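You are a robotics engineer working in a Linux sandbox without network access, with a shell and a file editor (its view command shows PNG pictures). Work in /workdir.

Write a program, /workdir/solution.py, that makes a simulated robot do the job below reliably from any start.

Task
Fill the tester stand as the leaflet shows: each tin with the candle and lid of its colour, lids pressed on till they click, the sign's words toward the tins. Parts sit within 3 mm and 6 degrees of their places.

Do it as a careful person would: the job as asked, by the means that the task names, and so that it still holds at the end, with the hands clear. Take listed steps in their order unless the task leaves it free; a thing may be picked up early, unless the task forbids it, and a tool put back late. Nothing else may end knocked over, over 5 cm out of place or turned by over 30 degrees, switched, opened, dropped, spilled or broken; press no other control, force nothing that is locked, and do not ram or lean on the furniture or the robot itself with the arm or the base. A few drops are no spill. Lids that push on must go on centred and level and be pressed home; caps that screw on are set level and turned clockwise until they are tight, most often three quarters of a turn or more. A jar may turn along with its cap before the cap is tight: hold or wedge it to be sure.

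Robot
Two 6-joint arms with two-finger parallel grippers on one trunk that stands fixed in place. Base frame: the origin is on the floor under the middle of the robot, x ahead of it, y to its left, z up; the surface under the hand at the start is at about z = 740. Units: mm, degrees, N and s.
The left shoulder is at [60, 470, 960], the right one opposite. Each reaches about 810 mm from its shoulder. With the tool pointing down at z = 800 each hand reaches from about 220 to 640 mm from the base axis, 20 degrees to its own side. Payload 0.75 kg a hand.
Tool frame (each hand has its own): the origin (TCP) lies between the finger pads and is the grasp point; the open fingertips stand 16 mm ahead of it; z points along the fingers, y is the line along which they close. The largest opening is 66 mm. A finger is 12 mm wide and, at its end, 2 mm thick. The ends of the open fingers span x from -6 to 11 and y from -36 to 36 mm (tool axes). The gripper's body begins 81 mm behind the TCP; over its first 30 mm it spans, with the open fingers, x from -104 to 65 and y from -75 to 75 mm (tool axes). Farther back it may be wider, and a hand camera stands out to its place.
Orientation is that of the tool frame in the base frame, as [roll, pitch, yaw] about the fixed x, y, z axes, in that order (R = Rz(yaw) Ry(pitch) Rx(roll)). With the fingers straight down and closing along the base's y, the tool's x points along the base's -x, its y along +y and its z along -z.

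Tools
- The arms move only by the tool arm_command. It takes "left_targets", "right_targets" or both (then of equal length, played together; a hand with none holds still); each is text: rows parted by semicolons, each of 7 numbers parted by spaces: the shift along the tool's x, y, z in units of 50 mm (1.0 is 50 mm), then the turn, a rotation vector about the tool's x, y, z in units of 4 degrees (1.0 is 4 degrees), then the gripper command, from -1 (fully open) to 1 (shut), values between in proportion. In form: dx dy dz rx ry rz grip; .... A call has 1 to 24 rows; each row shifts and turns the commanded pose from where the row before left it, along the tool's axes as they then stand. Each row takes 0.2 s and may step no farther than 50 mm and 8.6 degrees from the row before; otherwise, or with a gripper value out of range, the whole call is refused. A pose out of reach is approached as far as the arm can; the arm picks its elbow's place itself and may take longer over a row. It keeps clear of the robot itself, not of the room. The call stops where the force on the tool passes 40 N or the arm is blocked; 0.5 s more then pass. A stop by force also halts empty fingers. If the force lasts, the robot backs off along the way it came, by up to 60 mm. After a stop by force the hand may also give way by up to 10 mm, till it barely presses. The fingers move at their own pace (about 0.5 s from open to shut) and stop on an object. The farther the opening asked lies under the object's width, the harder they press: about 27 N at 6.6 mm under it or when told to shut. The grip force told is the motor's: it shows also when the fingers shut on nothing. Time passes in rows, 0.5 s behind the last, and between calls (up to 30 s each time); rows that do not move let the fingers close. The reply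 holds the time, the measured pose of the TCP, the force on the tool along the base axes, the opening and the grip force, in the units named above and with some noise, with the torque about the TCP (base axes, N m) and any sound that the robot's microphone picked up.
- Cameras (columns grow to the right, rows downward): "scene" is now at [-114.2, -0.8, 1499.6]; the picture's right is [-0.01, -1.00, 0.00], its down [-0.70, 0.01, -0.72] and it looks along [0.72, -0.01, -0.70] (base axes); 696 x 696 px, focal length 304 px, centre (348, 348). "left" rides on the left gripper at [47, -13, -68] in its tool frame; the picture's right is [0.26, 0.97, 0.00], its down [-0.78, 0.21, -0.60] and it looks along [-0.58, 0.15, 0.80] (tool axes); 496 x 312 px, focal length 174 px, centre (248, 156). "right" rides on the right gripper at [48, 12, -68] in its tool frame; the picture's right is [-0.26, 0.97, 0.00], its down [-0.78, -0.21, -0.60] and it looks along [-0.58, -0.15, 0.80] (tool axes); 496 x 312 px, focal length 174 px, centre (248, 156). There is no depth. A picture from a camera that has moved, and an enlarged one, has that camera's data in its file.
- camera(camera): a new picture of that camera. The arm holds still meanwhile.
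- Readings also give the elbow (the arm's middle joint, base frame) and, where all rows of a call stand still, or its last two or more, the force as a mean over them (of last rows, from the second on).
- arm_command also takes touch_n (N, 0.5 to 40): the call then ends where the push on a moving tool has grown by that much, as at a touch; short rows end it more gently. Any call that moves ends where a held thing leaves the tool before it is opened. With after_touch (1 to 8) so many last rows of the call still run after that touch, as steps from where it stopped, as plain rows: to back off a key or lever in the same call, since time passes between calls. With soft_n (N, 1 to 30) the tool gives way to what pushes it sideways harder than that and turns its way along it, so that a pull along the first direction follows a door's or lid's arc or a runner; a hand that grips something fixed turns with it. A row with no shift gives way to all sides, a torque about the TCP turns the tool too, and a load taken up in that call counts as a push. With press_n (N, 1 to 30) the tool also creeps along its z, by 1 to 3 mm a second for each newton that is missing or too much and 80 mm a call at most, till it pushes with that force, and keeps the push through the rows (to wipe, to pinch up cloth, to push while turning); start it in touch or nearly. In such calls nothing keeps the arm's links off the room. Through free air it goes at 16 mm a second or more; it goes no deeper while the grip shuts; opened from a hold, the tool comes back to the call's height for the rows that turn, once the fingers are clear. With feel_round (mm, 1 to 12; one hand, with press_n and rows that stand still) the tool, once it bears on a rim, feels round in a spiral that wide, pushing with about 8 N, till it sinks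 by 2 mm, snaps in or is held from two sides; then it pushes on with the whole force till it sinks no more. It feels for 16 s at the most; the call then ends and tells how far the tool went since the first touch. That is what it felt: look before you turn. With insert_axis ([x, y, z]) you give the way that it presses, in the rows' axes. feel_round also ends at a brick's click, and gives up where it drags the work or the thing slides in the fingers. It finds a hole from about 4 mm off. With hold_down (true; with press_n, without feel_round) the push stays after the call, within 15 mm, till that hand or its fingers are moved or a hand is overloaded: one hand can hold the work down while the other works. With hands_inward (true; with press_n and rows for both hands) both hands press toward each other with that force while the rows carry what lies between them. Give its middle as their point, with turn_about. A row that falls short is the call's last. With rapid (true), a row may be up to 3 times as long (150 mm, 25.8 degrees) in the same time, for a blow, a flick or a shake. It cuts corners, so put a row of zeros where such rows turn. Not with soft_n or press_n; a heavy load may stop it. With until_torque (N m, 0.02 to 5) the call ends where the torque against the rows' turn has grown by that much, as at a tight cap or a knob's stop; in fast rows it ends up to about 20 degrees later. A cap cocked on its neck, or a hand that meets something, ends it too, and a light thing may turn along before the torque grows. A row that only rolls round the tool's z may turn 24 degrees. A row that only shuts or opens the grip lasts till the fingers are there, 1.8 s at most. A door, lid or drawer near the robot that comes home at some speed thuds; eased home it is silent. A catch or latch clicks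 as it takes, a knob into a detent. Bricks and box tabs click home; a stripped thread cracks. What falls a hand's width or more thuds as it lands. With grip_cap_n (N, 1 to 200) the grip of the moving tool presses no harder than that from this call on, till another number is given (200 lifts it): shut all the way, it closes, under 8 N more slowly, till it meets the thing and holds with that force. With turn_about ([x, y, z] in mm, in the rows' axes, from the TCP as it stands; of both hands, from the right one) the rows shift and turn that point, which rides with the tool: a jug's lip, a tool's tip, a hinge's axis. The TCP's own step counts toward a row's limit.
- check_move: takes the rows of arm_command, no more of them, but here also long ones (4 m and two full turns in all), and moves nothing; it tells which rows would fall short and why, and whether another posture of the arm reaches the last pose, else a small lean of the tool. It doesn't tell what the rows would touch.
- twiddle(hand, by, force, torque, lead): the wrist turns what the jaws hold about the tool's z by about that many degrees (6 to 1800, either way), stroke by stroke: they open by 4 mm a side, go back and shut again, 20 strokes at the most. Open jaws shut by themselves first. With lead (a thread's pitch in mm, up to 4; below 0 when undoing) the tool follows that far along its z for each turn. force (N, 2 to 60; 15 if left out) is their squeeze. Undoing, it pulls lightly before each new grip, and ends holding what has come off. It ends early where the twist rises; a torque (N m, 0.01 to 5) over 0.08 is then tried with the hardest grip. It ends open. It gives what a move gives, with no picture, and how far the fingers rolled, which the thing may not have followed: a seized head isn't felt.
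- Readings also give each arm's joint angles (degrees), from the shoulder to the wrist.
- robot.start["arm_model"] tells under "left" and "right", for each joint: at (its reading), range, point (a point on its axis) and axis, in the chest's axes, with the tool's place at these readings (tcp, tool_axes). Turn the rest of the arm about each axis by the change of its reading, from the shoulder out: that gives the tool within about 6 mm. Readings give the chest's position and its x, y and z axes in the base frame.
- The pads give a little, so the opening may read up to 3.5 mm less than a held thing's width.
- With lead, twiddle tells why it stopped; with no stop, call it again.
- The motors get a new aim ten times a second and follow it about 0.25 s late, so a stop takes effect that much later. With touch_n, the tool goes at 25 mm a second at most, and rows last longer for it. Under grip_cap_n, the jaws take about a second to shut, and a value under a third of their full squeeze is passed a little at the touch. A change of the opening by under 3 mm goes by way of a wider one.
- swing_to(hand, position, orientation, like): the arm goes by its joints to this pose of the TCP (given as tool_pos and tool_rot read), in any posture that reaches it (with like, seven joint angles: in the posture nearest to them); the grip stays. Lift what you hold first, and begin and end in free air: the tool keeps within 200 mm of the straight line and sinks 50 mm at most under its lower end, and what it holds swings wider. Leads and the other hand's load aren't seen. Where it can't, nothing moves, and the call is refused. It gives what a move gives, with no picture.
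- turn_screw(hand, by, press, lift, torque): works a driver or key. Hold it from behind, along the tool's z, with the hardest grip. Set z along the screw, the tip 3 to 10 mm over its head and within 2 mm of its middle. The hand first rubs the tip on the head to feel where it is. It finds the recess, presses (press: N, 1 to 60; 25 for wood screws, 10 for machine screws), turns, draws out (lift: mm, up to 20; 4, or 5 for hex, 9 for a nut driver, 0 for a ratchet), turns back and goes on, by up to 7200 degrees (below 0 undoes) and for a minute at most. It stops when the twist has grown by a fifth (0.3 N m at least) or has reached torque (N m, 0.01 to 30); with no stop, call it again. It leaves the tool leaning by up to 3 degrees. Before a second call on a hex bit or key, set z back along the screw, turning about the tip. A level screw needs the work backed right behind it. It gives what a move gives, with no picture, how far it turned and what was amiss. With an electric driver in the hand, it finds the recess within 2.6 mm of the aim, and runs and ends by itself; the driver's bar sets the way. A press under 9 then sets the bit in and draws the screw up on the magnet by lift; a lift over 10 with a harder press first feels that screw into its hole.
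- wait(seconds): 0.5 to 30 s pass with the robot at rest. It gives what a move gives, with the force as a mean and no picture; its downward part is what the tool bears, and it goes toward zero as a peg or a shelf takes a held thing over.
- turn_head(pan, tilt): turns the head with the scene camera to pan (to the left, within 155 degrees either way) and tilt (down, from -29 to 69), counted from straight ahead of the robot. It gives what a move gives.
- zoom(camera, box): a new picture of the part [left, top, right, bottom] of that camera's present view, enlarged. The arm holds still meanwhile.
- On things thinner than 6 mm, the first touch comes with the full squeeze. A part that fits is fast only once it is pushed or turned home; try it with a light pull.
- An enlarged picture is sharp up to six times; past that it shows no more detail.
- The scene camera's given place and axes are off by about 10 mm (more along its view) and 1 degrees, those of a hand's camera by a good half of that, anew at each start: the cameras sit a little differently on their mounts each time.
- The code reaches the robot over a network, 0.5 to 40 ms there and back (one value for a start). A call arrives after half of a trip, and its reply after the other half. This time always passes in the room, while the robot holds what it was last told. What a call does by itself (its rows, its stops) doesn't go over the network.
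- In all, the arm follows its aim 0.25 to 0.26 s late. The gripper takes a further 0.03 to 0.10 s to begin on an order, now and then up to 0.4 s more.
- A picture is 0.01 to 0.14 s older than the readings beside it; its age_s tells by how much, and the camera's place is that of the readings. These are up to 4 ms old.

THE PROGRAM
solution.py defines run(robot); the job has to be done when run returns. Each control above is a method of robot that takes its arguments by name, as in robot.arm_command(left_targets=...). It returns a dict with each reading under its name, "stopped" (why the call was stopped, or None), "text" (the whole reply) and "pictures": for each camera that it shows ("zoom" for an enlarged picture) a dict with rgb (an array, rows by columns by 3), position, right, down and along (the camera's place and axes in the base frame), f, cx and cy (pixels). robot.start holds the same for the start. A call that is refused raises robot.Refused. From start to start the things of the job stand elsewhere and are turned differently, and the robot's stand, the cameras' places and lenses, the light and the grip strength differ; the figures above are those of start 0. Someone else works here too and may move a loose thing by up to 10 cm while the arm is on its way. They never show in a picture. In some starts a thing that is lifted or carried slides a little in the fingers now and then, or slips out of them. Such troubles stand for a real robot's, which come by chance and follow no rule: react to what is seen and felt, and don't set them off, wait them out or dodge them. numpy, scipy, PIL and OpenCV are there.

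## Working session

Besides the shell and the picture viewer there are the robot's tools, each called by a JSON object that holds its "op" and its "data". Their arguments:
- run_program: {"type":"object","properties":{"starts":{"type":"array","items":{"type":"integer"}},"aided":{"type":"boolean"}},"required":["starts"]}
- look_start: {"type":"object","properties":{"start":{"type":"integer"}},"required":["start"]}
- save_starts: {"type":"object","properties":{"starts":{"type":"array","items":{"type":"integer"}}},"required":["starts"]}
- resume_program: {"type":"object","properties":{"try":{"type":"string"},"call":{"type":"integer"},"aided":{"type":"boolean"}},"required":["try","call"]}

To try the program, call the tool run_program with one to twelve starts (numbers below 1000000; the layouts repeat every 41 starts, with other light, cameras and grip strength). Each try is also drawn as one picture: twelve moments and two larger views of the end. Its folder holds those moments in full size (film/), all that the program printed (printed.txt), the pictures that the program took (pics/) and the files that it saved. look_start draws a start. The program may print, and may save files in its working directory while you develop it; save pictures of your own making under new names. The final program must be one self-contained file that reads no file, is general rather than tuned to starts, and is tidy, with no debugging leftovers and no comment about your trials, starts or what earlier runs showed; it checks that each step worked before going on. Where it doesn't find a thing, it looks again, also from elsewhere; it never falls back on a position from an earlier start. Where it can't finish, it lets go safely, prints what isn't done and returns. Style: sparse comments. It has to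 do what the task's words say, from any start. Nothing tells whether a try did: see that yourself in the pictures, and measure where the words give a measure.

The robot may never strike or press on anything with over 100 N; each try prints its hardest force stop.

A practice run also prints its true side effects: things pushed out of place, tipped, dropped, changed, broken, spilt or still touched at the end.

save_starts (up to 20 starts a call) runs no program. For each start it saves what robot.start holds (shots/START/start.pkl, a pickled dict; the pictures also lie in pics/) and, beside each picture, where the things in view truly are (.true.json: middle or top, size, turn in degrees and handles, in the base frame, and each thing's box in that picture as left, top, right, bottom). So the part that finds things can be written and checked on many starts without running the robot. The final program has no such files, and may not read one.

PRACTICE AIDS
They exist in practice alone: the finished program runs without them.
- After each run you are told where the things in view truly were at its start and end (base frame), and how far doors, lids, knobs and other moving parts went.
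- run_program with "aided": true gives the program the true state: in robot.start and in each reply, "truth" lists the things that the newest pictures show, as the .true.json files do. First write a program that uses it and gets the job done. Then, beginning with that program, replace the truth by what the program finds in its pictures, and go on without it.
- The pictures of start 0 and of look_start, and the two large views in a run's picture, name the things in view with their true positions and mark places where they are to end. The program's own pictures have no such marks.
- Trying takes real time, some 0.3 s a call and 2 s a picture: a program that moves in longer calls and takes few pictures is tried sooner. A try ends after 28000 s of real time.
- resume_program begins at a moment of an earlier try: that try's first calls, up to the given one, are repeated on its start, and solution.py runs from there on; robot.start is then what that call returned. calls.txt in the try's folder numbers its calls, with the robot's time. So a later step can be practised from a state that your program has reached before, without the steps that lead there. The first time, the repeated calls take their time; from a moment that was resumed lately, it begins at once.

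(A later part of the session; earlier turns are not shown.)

View /workdir/dev/m.png

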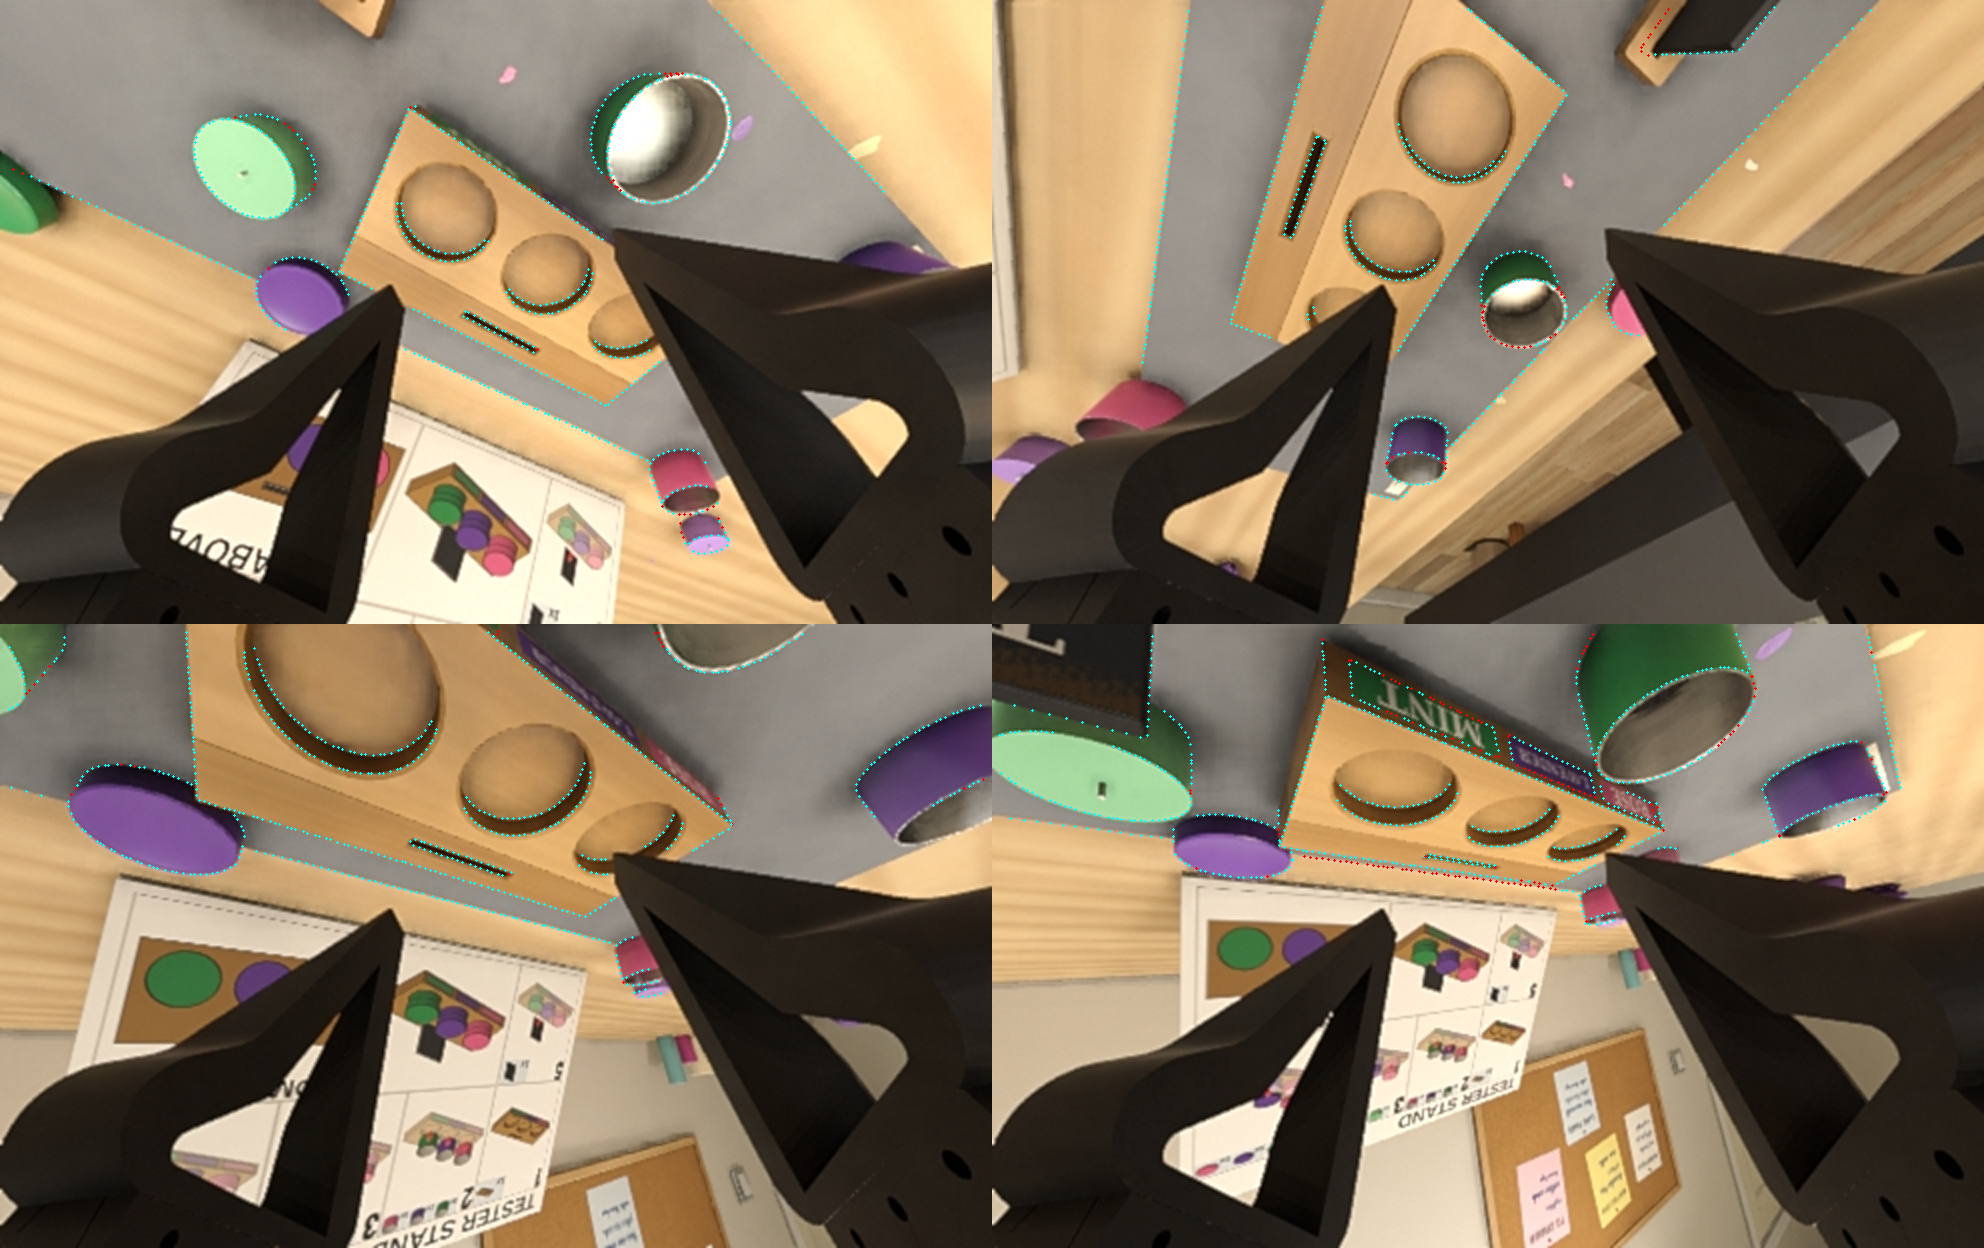

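```bash
cd /workdir; ls; ls dev src runs; cat src/a_base.py; cat src/b_things.py
```

```text
dev
pics
runs
shots
solution.py
src
start0
dev:
_all.py
armdata.pkl
base0.py
build.py
fing.pkl
geo0.py
lib.py
m.png
t1.py
t2.py
t3.py
t4.py
t5.py
t6.py
t7.py
util.py

runs:
003_start0
004_start19
004_start2
004_start5
005_start19
006_start19
007_start19

src:
a_base.py
b_things.py
c_vision.py
"""Fills the candle tester stand: tins, then candles, then lids, then the sign.

Poses are 4x4 matrices in mm. The kit's parts are tracked by fitting their edges to the pictures,
which also tells where each hand truly is.
"""
import itertools

import cv2
import numpy as np
from scipy.spatial.transform import Rotation

TABLE_Z = 740.0
BOARD_Z = 749.0
BOARD_HALF = np.array([310.0, 130.0])
COLOURS = ('pink', 'purple', 'green')  # left to right on the leaflet, slot at the back
SIZES = {'tin': (26.0, 36.0), 'candle': (23.5, 24.0), 'lid': (28.5, 12.0)}  # radius, height
LID_FILLET = 1.5
STAND_HALF = (106.0, 50.0)
STAND_TOP = 24.0
CHAMFER = 1.5
POCKETS = {c: np.array([68.0 * (i - 1), -14.0]) for i, c in enumerate(COLOURS)}
POCKET_RADIUS = 26.6
POCKET_FLOOR = 12.0
SLOT_Y = 36.0
SLOT_HALF = (28.6, 2.3)
SLOT_FLOOR = 8.0
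SIGN_HALF = (28.0, 2.0)
SIGN_HEIGHT = 70.0
FULL_GAP = 66.0
PINCH = np.array([4.1, 0.0, 15.0])  # where the toed-in fingertips meet, in the tool frame
EX, EY, EZ = np.eye(3)


class Setback(Exception):
    """A step did not work out and may be tried again."""


def turn(vector):
    return cv2.Rodrigues(np.radians(np.asarray(vector, float)))[0]


def turn_vector(R):
    return Rotation.from_matrix(R[:3, :3]).as_rotvec(degrees=True)


def pose(p=(0, 0, 0), R=None):
    T = np.eye(4)
    T[:3, 3] = p
    if R is not None:
        T[:3, :3] = R[:3, :3]
    return T


def inv(T):
    return pose(-T[:3, :3].T @ T[:3, 3], T[:3, :3].T)


def apply(T, X):
    return np.asarray(X, float) @ T[:3, :3].T + T[:3, 3]


def shifted(T, d):
    return pose(T[:3, 3] + d, T)


def nudged(T, x):
    return pose(T[:3, 3] + x[:3], turn(x[3:]) @ T[:3, :3])


def offset(A, B):
    """The nudge that takes B to A."""
    return np.r_[A[:3, 3] - B[:3, 3], turn_vector(A[:3, :3] @ B[:3, :3].T)]


def norm(v):
    return np.linalg.norm(v, axis=-1)


def unit(v):
    return v / (np.linalg.norm(v, axis=-1, keepdims=True) + 1e-12)


def angle(a, b):
    return np.degrees(np.arccos(np.clip(unit(a) @ unit(b), -1, 1)))


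def align(a, b):
    return turn(unit(np.cross(a, b)) * angle(a, b))


def wrap(degrees):
    return (degrees + 180) % 360 - 180


def spread(shift, twist, R=np.eye(3)):
    """Covariance of a nudge, from its deviations along and about the axes R."""
    C = np.zeros((6, 6))
    for k, s in ((0, shift), (3, twist)):
        C[k:k + 3, k:k + 3] = R[:3, :3] @ np.diag(np.ones(3) * np.square(s)) @ R[:3, :3].T
    return C
PINK, PURPLE, GREEN, WOOD, GREY, BLACK, ANY = range(7)


def edge_rows(X, tangent, inward, material, outline=True, shade=0, weight=1.0):
    """Edge samples: point, step to the next one, direction to the inside, and the inside's look."""
    E = np.empty((len(X), 13))
    E[:, :3], E[:, 3:6], E[:, 6:9] = X, tangent, inward
    E[:, 9:] = material, outline, shade, weight
    return E


def segment(a, b, inward, material, step=1.5, **look):
    a, b = np.asarray(a, float), np.asarray(b, float)
    n = max(2, int(norm(b - a) / step))
    return edge_rows(a + (np.arange(n)[:, None] + 0.5) / n * (b - a), (b - a) / n, inward, material, **look)


def rectangle(centre, u, v, material, **look):
    centre = np.asarray(centre, float)
    return [segment(centre + a - b, centre + a + b, -unit(a), material, **look)
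            for a, b in ((u, v), (-u, v), (v, u), (-v, u))]


def spokes(n):
    a = np.arange(n) * 2 * np.pi / n
    return np.c_[np.cos(a), np.sin(a), np.zeros(n)]


RING = spokes(120)
RING_STEP = np.cross(EZ, RING) * 2 * np.pi / len(RING)


def box_edges(lo, hi, eye, material, creases=True, bottom=True):
    lo, hi = np.asarray(lo, float), np.asarray(hi, float)
    out = []
    for i, j in itertools.combinations(range(3), 2):
        for si, sj in itertools.product((-1, 1), repeat=2):
            a, b, inward, facing = lo.copy(), hi.copy(), np.zeros(3), 0
            for k, s in ((i, si), (j, sj)):
                a[k] = b[k] = hi[k] if s > 0 else lo[k]
                inward[k] = -s
                facing += s * (eye[k] - a[k]) > 0
            if (facing == 1 or (facing == 2 and creases)) and (bottom or inward[2] <= 0):
                out.append(segment(a, b, inward, material, outline=facing == 1))
    return out


def box_solid(lo, hi):
    """Convex solids are rows (n, d) of planes, with n.x + d < 0 inside."""
    return np.r_[np.c_[np.eye(3), -np.asarray(hi, float)], np.c_[-np.eye(3), lo]]


def hidden_by(solid, eye, X, margin):
    start = solid[:, :3] @ eye + solid[:, 3] - margin
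    rate = (X - eye) @ solid[:, :3].T
    rate[np.abs(rate) < 1e-9] = 1e-9
    t = -start / rate
    return np.where(rate < 0, t, 0).max(1) < np.where(rate > 0, t, 1).min(1).clip(max=1)


class Thing:
    kind = colour = None

    def __init__(self, T):
        self.T = T

    @property
    def p(self):
        return self.T[:3, 3]

    @property
    def axis(self):
        return self.T[:3, 2]

    @property
    def name(self):
        return f'{self.colour} {self.kind}' if self.colour else self.kind

    def distance(self, X):
        return (apply(inv(self.T), X) @ self.solid[:, :3].T + self.solid[:, 3]).max(-1)


class Board(Thing):
    kind = 'board'
    solid = box_solid([*-BOARD_HALF, TABLE_Z - BOARD_Z], [*BOARD_HALF, 0])

    def edges(self, eye):
        return rectangle([0, 0, 0], BOARD_HALF[0] * EX, BOARD_HALF[1] * EY, GREY, step=4)


class Round(Thing):
    """A tin, candle or lid; the origin is the middle of its underside."""

    def __init__(self, kind, colour, T):
        super().__init__(T)
        self.kind, self.colour = kind, colour
        self.radius, self.height = SIZES[kind]
        self.material = COLOURS.index(colour)
        self.solid = np.r_[np.c_[spokes(24), np.full(24, -self.radius)], [[0, 0, 1, -self.height], [0, 0, -1, 0]]]

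    @property
    def middle(self):
        return self.p + self.axis * self.height / 2

    def edges(self, eye):
        r, h, paint = self.radius, self.height, self.material
        near = RING @ eye > r
        top, step = r * RING + h * EZ, r * RING_STEP
        if self.kind == 'lid':
            core = top - LID_FILLET * (RING + EZ)
            ray = eye - core
            top = core + LID_FILLET * unit(np.abs(ray[:, 2:]) * RING + np.abs((ray * RING).sum(1))[:, None] * EZ)
        out = []
        for rim, up, facing in ((top, EZ, eye[2] > h), (r * RING, -EZ, eye[2] < 0)):
            hollow = self.kind == ('tin' if up[2] > 0 else 'lid')
            if not facing:
                out.append(edge_rows(rim, step, -RING - up, paint)[near])
            elif hollow:
                out.append(edge_rows(rim - 0.3 * RING, step, -RING - up, ANY, outline=False, weight=0.4)[~near])
                out.append(edge_rows(rim, step, RING - up, paint)[near])
            else:
                out.append(edge_rows(rim, step, -RING - up, paint)[~near])
                if self.kind == 'candle':
                    out.append(edge_rows(rim, step, up - RING, paint, outline=False, shade=1)[near])
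        if norm(eye[:2]) > r:
            for sign in (-1, 1):
                n = turn(sign * np.degrees(np.arccos(r / norm(eye[:2]))) * EZ) @ unit(eye * [1, 1, 0])
                out.append(segment(r * n + EZ, r * n + (h - 1.5) * EZ, -n, paint))
        return out


class Stand(Thing):
    kind = 'stand'
    corners = ([-STAND_HALF[0], -STAND_HALF[1], 2.0], [*STAND_HALF, STAND_TOP])
    solid = box_solid(*corners)

    def edges(self, eye):
        out = box_edges(*self.corners, eye, WOOD, bottom=False)
        lip = STAND_TOP - CHAMFER
        for paint, (x, y) in enumerate(POCKETS.values()):
            ring, step = POCKET_RADIUS * RING + [x, y, 0], POCKET_RADIUS * RING_STEP
            far = (unit(eye - ring) * RING).sum(1) < -0.15
            out.append(edge_rows(ring + lip * EZ, step, -RING - EZ, WOOD, outline=False, shade=-1)[far])
            floor = ring + POCKET_FLOOR * EZ
            mouth = floor + (eye - floor) * (lip - POCKET_FLOOR) / max(eye[2] - POCKET_FLOOR, 1)
            seen = far & (norm(mouth[:, :2] - [x, y]) < POCKET_RADIUS - 2)
            out.append(edge_rows(floor, step, -RING - EZ, WOOD, outline=False, shade=1, weight=0.4)[seen])
            if eye[1] < -STAND_HALF[1] - 0.25 * norm(eye - [x, -STAND_HALF[1], 13]):
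                out += rectangle([x, -STAND_HALF[1], 13], 30 * EX, 7.5 * EZ, paint, weight=0.4)
        centre = np.array([0, SLOT_Y, lip])
        for E in rectangle(centre, SLOT_HALF[0] * EX, SLOT_HALF[1] * EY, ANY, outline=False, shade=-1, weight=0.6):
            low = ((eye - E[:, :3]) * (E[:, 6:9] + EZ)).sum(1) < 0
            E[low, :3] += CHAMFER * (EZ - E[low, 6:9])
            if abs(eye[1] - SLOT_Y) < 2.5 * (eye[2] - STAND_TOP):
                out.append(E)
        return out


class Sign(Thing):
    """The origin is the middle of its lower edge; the words face along -y."""
    kind = 'sign'
    height = SIGN_HEIGHT
    corners = ([-SIGN_HALF[0], -SIGN_HALF[1], 0], [*SIGN_HALF, SIGN_HEIGHT])
    solid = box_solid(*corners)

    @property
    def middle(self):
        return self.p + self.axis * self.height / 2

    def edges(self, eye):
        return box_edges(*self.corners, eye, BLACK, creases=False)


class Block(Thing):
    """Something that only hides things and is in the way."""
    kind = 'block'

    def __init__(self, T, solid):
        super().__init__(T)
        self.solid = solid

    def edges(self, eye):
        return []


def finger_section(back, gap, side):
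    """A finger's corners that far behind its tip: inner and outer on the -x side, then on the +x side."""
    inner, outer = gap / 2 + 0.1 * back, gap / 2 + 1.95 + 0.437 * back
    lo = -0.74 - 0.361 * back
    xy = [(lo, inner), (lo, outer), (9.1 + 0.26 * back, inner), (8.98 + 0.202 * back, outer)]
    return np.array([(x, side * y, 16 - back) for x, y in xy])


def finger_blocks(T, gap):
    out = []
    for side in (-1, 1):
        wedge = np.array([[0, 0, 1, -16], [0, 0, -1, -45], [-1, 0, 0.361, -6.52], [1, 0, 0.25, -13.1],
                          [0, -side, -0.1, gap / 2 + 1.6], [0, side, 0.437, -gap / 2 - 8.94]])
        ys = sorted((side * (gap / 2 + 4), side * (gap / 2 + 38)))
        out += [Block(T, wedge), Block(T, box_solid([-24, ys[0], -90], [31, ys[1], -37]))]
    return out


class Fingers(Thing):
    kind = 'fingers'

    def __init__(self, gap):
        super().__init__(pose())
        self.gap = gap

    def edges(self, eye):
        out = []
        for side in (-1, 1):
            tip, a, b, c = (finger_section(back, self.gap, side) for back in (0, 2, 36, 55))
            out += [segment(a[0], c[0], EX + side * EY, BLACK, shade=-1),
                    segment(tip[0] + EX, tip[2] - EX, side * EY - EZ, BLACK, step=1, shade=-1, weight=2),
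                    segment(a[3], b[3], -EX - side * EY, BLACK, shade=-1)]
        return out
```

```bash
cd /workdir; cat src/c_vision.py; cat dev/build.py dev/lib.py dev/util.py dev/base0.py dev/t7.py
```

```text
def sample(image, u):
    u = np.asarray(u, np.float32)
    flat = u.reshape(-1, u.shape[-2], 2)
    parts = [cv2.remap(image, flat[k:k + 30000], None, cv2.INTER_LINEAR, borderMode=cv2.BORDER_REPLICATE)
             for k in range(0, len(flat), 30000)]
    return np.concatenate(parts).reshape(u.shape[:-1] + image.shape[2:])


class View:
    def __init__(self, picture):
        self.rgb = np.asarray(picture['rgb'], np.uint8)
        U, _, V = np.linalg.svd(np.array([picture['right'], picture['down'], picture['along']], float).T)
        self.T = pose(picture['position'], U @ V)
        self.f = picture['f']
        self.centre = np.array([picture['cx'], picture['cy']]) - 0.5
        self.size = np.array(self.rgb.shape[1::-1])
        self.image = cv2.GaussianBlur(self.rgb.astype(np.float32), (0, 0), 0.7)
        hue, sat, value = cv2.split(cv2.cvtColor(self.image, cv2.COLOR_RGB2HSV))
        tinted = (sat > 0.11) & (sat * value > 11)
        masks = [tinted & ((hue > 318) | (hue < 9)), tinted & (hue > 245) & (hue <= 318),
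                 tinted & (hue > 80) & (hue < 175), (sat > 0.24) & (hue > 12) & (hue < 55) & (value > 30),
                 (sat < 0.2) & (value > 50) & (value < 215), (value < 95) & (sat * value < 28), value >= 0]
        self.masks = [m.astype(np.float32) for m in masks]
        self.value, self.sat = value, sat

    def project(self, X):
        Y = apply(inv(self.T), X)
        return self.f * Y[..., :2] / np.maximum(Y[..., 2:], 1.0) + self.centre

    def on_plane(self, u, z):
        u = np.asarray(u, float)
        ray = np.concatenate([(u - self.centre) / self.f, np.ones(u.shape[:-1] + (1,))], -1) @ self.T[:3, :3].T
        return self.T[:3, 3] + ray * (z - self.T[2, 3]) / ray[..., 2:]

    def contains(self, u, border=3):
        return ((u > border) & (u < self.size - 1 - border)).all(-1)


class Edges:
    """The edge samples of some things that a view should show, about three pixels apart."""

    def __init__(self, view, things, blockers):
        eye = view.T[:3, 3]
        parts = [np.vstack([np.empty((0, 13))] + t.edges(apply(inv(t.T), eye))) for t in things]
        for t, E in zip(things, parts):
            E[:, :9] = (E[:, :9].reshape(-1, 3) @ t.T[:3, :3].T).reshape(-1, 9)
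            E[:, :3] += t.p
        E = np.vstack(parts)
        owner = np.repeat(np.arange(len(things)), [len(p) for p in parts])
        u = view.project(E[:, :3])
        step = view.project(E[:, :3] + 0.5 * E[:, 3:6]) - view.project(E[:, :3] - 0.5 * E[:, 3:6])
        depth = (E[:, :3] - eye) @ view.T[:3, 2]
        keep = np.diff(np.floor(np.cumsum(np.minimum(norm(step) / 3, 1))), prepend=0) > 0
        index = np.flatnonzero(keep & view.contains(u) & (depth > 15))
        for b in blockers:
            margin = -0.5 if b.kind == 'board' else 2.0 * norm(b.p - eye) / view.f
            margin = min(margin, 0.8) if b.kind == 'stand' else margin
            hidden = hidden_by(b.solid, apply(inv(b.T), eye), apply(inv(b.T), E[index, :3]), margin)
            if b in things:
                hidden &= owner[index] != things.index(b)
            index = index[~hidden]
        E, depth = E[index], depth[index, None]
        self.view, self.X, self.u, self.owner = view, E[:, :3], u[index], owner[index]
        self.material, self.outline, self.shade, self.weight = E[:, 9].astype(int), E[:, 10] > 0, E[:, 11], E[:, 12]
        self.tangent = unit(step[index])
        n = self.tangent[:, ::-1] * [-1, 1]
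        inward = view.project(self.X + 0.3 * E[:, 6:9]) - self.u
        self.normal = n * np.where((inward * n).sum(1) > 0, -1, 1)[:, None]
        along = -(self.normal * (self.u - view.centre)).sum(1, keepdims=True)
        self.gradient = np.c_[view.f * self.normal, along] / depth @ view.T[:3, :3].T

    def masks_at(self, masks, u):
        out = np.zeros(u.shape[:-1], np.float32)
        for m in np.unique(self.material):
            out[self.material == m] = sample(masks[m], u[self.material == m])
        return out

    def candidates(self, reach):
        """Where along each outward normal the picture has edges, and how well these suit."""
        s = np.arange(-reach - 1, reach + 1.01, 0.5)
        u = self.u[:, None] + s[:, None] * self.normal[:, None]
        profile = sum(sample(self.view.image, u + k * self.tangent[:, None]) for k in (-1.2, 0, 1.2)) / 3
        change = profile[:, 2:] - profile[:, :-2]
        g = norm(change)
        a, b, c = g[:, :-2], g[:, 1:-1], g[:, 2:]
        where = s[2:-2] + (0.25 * (a - c) / np.minimum(a - 2 * b + c, -1e-6)).clip(-0.5, 0.5)
        u, n = u[:, 2:-2], self.normal[:, None]
        inside = np.maximum(*(self.masks_at(self.view.masks, u - k * n) for k in (1.2, 2.2)))
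        outside = self.masks_at(self.view.masks, u + 3 * n) * self.outline[:, None]
        quality = ((b >= a) & (b > c) & (b > 3.5)) * b / (b + 12) * (0.08 + 0.92 * inside) * (1 - 0.5 * outside)
        return where, quality * (self.shade[:, None] * change[:, 1:-1].sum(2) <= 0)


class Fit:
    """How well the edges of each thing were found, and how sure the poses are."""

    def __init__(self):
        self.share, self.count, self.cov = {}, {}, {}

    def found(self, thing, share=0.5, count=15):
        return self.share.get(thing, 0) >= share and self.count.get(thing, 0) >= count

    def total(self):
        return sum(self.count.values())


def refine(view, things, blockers, free, reaches=(6, 3, 2), priors=None):
    """Moves the view and things in `free` (a dict of covariances) till the edges match the picture."""
    bodies = list(free)
    priors = {b: (priors or {}).get(b, b.T) for b in bodies}
    information = np.zeros((6 * len(bodies),) * 2)
    for k, b in enumerate(bodies):
        information[6 * k:6 * k + 6, 6 * k:6 * k + 6] = np.linalg.inv(free[b])
    fit = Fit()
    for reach in reaches:
        E = Edges(view, things, blockers)
        if len(E.X) < 6:
            return Fit()
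        where, quality = E.candidates(reach)
        J = np.hstack([np.c_[E.gradient, np.radians(np.cross(E.X - b.T[:3, 3], E.gradient))]
                       * (-1 if b is view else (E.owner == things.index(b))[:, None]) for b in bodies])
        pull = information @ np.concatenate([offset(priors[b], b.T) for b in bodies])
        x, rows = np.zeros(J.shape[1]), np.arange(len(J))
        for scale in np.geomspace(0.6 * reach, max(0.2 * reach, 0.6), 5):
            match = quality / (1 + ((where - (J @ x)[:, None]) / scale) ** 2)
            best = match.argmax(1)
            d = where[rows, best]
            w = E.weight * match[rows, best] / (1 + ((d - J @ x) / (2 * scale)) ** 2) / scale ** 2
            H = J.T @ (J * w[:, None]) + information
            x = np.linalg.solve(H, J.T @ (w * d) + pull)
        for k, b in enumerate(bodies):
            b.T = nudged(b.T, x[6 * k:6 * k + 6])
    good = (np.abs(d - J @ x) < 1.0) & (quality[rows, best] > 0.15)
    cov = np.linalg.inv(H)
    fit.cov = {b: cov[6 * k:6 * k + 6, 6 * k:6 * k + 6] for k, b in enumerate(bodies)}
    for k, t in enumerate(things):
        mine = E.owner == k
        fit.count[t] = int(good[mine].sum())
        fit.share[t] = (E.weight * good)[mine].sum() / max(E.weight[mine].sum(), 1)
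    fit.E, fit.good, fit.res = E, good, d - J @ x  #DBG
    return fit


def rough_poses(view, things, blockers, body, cov, tries=1500, keep=3):
    """Poses of the view or of a thing, drawn from cov, at which the outlines enclose the right colours."""
    E = Edges(view, things, blockers)
    if E.outline.sum() < 6:
        return []
    weight = E.outline / np.sqrt(np.bincount(E.owner, E.outline)[E.owner] + 20)
    index = np.flatnonzero(E.outline)
    index = index[::1 + len(index) // 300]
    X, normal, weight, E.material = E.X[index], E.normal[index, None], weight[index], E.material[index]
    origin, sign = body.T[:3, 3], -1 if body is view else 1
    random = np.random.default_rng(0)
    root = np.linalg.cholesky(cov)

    def score(x, blur):
        masks = {m: cv2.GaussianBlur(view.masks[m], (0, 0), blur) for m in np.unique(E.material)}
        R = Rotation.from_rotvec(sign * x[:, 3:], degrees=True).as_matrix()
        u = view.project(np.einsum('kij,nj->nki', R, X - origin) + origin + sign * x[:, :3])
        contrast = E.masks_at(masks, u - 1.3 * blur * normal) - E.masks_at(masks, u + 1.3 * blur * normal)
        return weight @ contrast

    x = random.normal(size=(tries, 6)) @ root.T * random.uniform(0.3, 1.5, (tries, 1))
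    for blur, scale, count in ((4, 0.3, 20), (2.5, 0.12, 10), (1.5, 0.05, keep)):
        best = x[np.argsort(-score(x, blur))[:count]]
        x = np.r_[best, np.repeat(best, 30, 0) + scale * random.normal(size=(30 * count, 6)) @ root.T]
    return [nudged(body.T, b) for b in best]


def search(view, things, blockers, body, free, reaches=(5, 3, 2)):
    """Like refine, where `body` may be far from where it is thought to be."""
    priors = {b: b.T for b in free}
    results = []
    for start in [body.T] + rough_poses(view, things, blockers, body, free[body]):
        for b in free:
            b.T = priors[b]
        body.T = start
        fit = refine(view, things, blockers, free, reaches, priors)
        merit = sum(fit.count[t] * fit.share[t] for t in fit.count)
        results.append((merit, fit, {b: b.T for b in free}))
    _, fit, poses = max(results, key=lambda r: r[0])
    for b in free:
        b.T = poses[b]
    return fit
import glob,sys
def text(debug):
    out=[]
    for f in sorted(glob.glob('/workdir/src/*.py')):
        if 'debug' in f and not debug: continue
        L=[l for l in open(f).read().rstrip('\n').split('\n') if debug or '#DBG' not in l]
        out.append('\n'.join(L))
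    return '\n\n\n'.join(out)+'\n'
if __name__=='__main__':
    t=text('final' not in sys.argv)
    for a in sys.argv[1:]:
        if a.endswith('.py'): t+='\n\n'+open(a).read()
    open('/workdir/solution.py','w').write(t); compile(t,'s','exec'); print(len(t.split('\n')),'lines')
from util import *
import build
open('/workdir/dev/_all.py','w').write(build.text(True))
from _all import *
def overlay(view,fit,k=2,im=None):
    if im is None: im=cv2.resize(view.rgb,None,fx=k,fy=k,interpolation=cv2.INTER_CUBIC)
    if hasattr(fit,'E'):
      for u,g in zip((fit.E.u+.5)*k-.5,fit.good): cv2.circle(im,(int(round(u[0])),int(round(u[1]))),1,(0,255,255) if g else (255,0,0),-1)
    return im
def true_world(s):
    T=truth(s); out=[]
    b=T['grey kit board']; out.append(Board(pose([*b['centre'][:2],749],turn([0,0,b['yaw']]))))
    b=T['tester stand']; out.append(Stand(pose([*b['centre'][:2],749],turn([0,0,b['yaw']]))))
    b=T['scent sign']; out.append(Sign(pose([*b['centre'][:2],751],turn([0,0,b['yaw']]))))
    for c in COLOURS:
        for k in SIZES:
            b=T[c+' '+k]
            if not b['tilt']: out.append(Round(k,c,pose([*b['centre'][:2],b['foot_top_z'][0]])))
    return out
import numpy as np, cv2, pickle, glob, json
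np.set_printoptions(suppress=True,precision=2,linewidth=200)
def montage(ims,cols,path='/workdir/dev/m.png',size=None):
    if size is None: size=(max(i.shape[1] for i in ims),max(i.shape[0] for i in ims))
    w,h=size; rows=-(-len(ims)//cols); M=np.zeros((rows*h,cols*w,3),np.uint8)
    for k,im in enumerate(ims):
        if im.ndim==2: im=np.dstack([im]*3)
        s=min(w/im.shape[1],h/im.shape[0]); im=cv2.resize(np.ascontiguousarray(im).astype(np.uint8),(int(im.shape[1]*s),int(im.shape[0]*s)),interpolation=cv2.INTER_AREA if s<1 else cv2.INTER_CUBIC)
        M[k//cols*h:k//cols*h+im.shape[0],k%cols*w:k%cols*w+im.shape[1]]=im
    cv2.imwrite(path,M[...,::-1])
import os
if os.path.exists('/workdir/dev/m.png'): os.remove('/workdir/dev/m.png')
def truth(s):
    T={}
    for c in ('scene','left','right'):
        for x in json.load(open(f'/workdir/shots/{s%41}/pics/000_{c}.true.json'))['things']: T[x['name'].replace(' tester','')]=x
    return T
import numpy as np, pickle, time
from scipy.spatial.transform import Rotation as Rot
def rv(v): return Rot.from_rotvec(np.asarray(v,float),degrees=True).as_matrix()
def logr(R): return Rot.from_matrix(R).as_rotvec(degrees=True)
def tool_R(az, lean):
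    return rv([0,0,az])@rv([0,-lean,0])@np.diag([-1.,1,-1])
LOG=[]
class Arm:
    def __init__(s, robot, side):
        s.robot=robot; s.side=side; s.grip=-1; s.read(robot.start)
    def read(s,r):
        s.r=r; s.p=np.array(r[s.side+'_tool_pos']); s.R=Rot.from_euler('xyz',r[s.side+'_tool_rot'],degrees=True).as_matrix()
        s.q=np.array(r[s.side+'_joint angles']); s.gap=r[s.side+'_finger_gap']; s.F=np.array(r.get(s.side+'_mean force',r[s.side+'_ft_force']))
    def rows(s,rows,**kw):
        t='; '.join(' '.join('%.4f'%v for v in list(np.array(d)/50)+list(np.array(w)/4)+[s.grip]) for d,w in rows)
        r=s.robot.arm_command(**{s.side+'_targets':t},**kw); s.read(r); return r
    def move(s,p,R=None,step=30,still=0,**kw):
        R=s.R if R is None else R
        d=np.array(p)-s.p; w=logr(s.R.T@R)
        n=int(min(24-still,max(1,np.ceil(np.linalg.norm(d)/step),np.ceil(np.linalg.norm(w)/7))))
        rows=[((s.R@rv(w*i/n)).T@d/n,w/n) for i in range(n)]+[(np.zeros(3),np.zeros(3))]*still
        return s.rows(rows,**kw)
    def err(s,p,R): return np.round(np.r_[s.p-p,logr(s.R@R.T)],2)
    def pic(s,tag='',box=None):
        r=s.robot.camera(camera=s.side) if box is None else s.robot.zoom(camera=s.side,box=box)
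        p=list(r['pictures'].values())[0]
        LOG.append(dict(tag=tag,side=s.side,pic=p,p=s.p,R=s.R,q=s.q,gap=s.gap,F=s.F,truth=r.get('truth')))
        return r
    def setgap(s,g,n=3,**kw):
        s.grip=float(np.clip(1-g/33,-1,1)); return s.rows([(np.zeros(3),np.zeros(3))]*n,**kw)
def scene(robot,tag,box=None):
    r=robot.camera(camera='scene') if box is None else robot.zoom(camera='scene',box=box)
    LOG.append(dict(tag=tag,side='scene',pic=list(r['pictures'].values())[0],truth=r.get('truth'))); return r
def szoom(robot,tag,P,half):
    c=robot.start['pictures']['scene']; d=np.array(P)-c['position']; z=d@c['along']
    u=c['cx']+c['f']*(d@c['right'])/z; v=c['cy']+c['f']*(d@c['down'])/z; h=half*c['f']/z
    return scene(robot,tag,[int(u-h),int(v-h),int(u+h),int(v+h)])
def save(): pickle.dump(LOG,open('log.pkl','wb'))
def T(r,name):
    for t in r.get('truth',[]):
        if t['name']==name: return t
np.set_printoptions(suppress=True,precision=2,linewidth=200)
def fk(side,q,frames=False):
    sg=1 if side=='right' else -1
    q1,q2,_,q4,q5,q6,q7=q
    p=np.array([60,-470*sg,960.]); R=rv([0,0,sg*q1]); J=[(p,np.array([0,0,sg*1.]))]
    J.append((p,R[:,1])); R=R@rv([0,q2,0]); p=p+R@[59.55,0,300]
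    J.append((p,R[:,1])); R=R@rv([0,q4-90,0]); p=p+R@[300,0,0]
    J.append((p,sg*R[:,0])); R=R@rv([sg*q5,0,0])
    J.append((p,R[:,1])); R=R@rv([0,q6,0])
    J.append((p,sg*R[:,0])); R=R@rv([sg*q7,0,0]); p=p+R@[199.74,0,0]
    R=R@np.array([[0,0,1],[0,1,0],[-1,0,0.]])
    return (p,R,J) if frames else (p,R)
def torques(A):
    p,R,J=fk(A.side,A.q,True); M=np.array(A.r[A.side+'_moment'])
    return np.array([a@(np.cross((p-o)/1000,A.F)+M) for o,a in J])
OUT=open('out.txt','w') if __name__!='base0' else None
def pr(*a): print(*a,file=OUT,flush=True)
from lib import *
import time
ims=[]; DATA=[]
for s in (5,19,2):
    L=pickle.load(open(f'../runs/004_start{s}/log.pkl','rb'))
    for side in ('right','left'):
        l=[l for l in L if l['side']==side and l['tag']=='fing'][0]
        v=View(l['pic']); v.T=inv(pose(l['p'],l['R']))@v.T; T0=v.T; F=Fingers(66)
        fit=search(v,[F],[],v,{v:spread([4,4,7],.45,v.T)}); M=v.T
        print(s,side,offset(M,T0),fit.share[F],np.sqrt(np.diag(fit.cov[v])))
        for l in L:
            if l['side']!=side or l['tag']=='fing': continue
            W=true_world(s); read=pose(l['p'],l['R']); v=View(l['pic']); v.T=read@M
            t0=time.time()
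            fit=search(v,W,W+finger_blocks(read,66),v,{v:spread(7,3)})
            free={v:spread(7,3)}; free.update({t:spread([.5,.5,.1],.1) for t in W[2:]})
            fit=refine(v,W,W+finger_blocks(v.T@inv(M),66),free,(3,2,2))
            true=v.T@inv(M); o=offset(true,read)
            DATA.append((s,side,l['q'],read,true,fit.cov[v],l['tag']))
            if s==5: print(l['tag'],l['q'].round(),o[:3].round(1),(read[:3,:3].T@o[3:]).round(1),fit.total(),'%.2f %.1fs'%(fit.good.mean(),time.time()-t0))
            if s==5 and side=='right': ims.append(overlay(v,fit))
pickle.dump(DATA,open('armdata.pkl','wb'))
montage([ims[i] for i in (1,4,6,8)],2)
```

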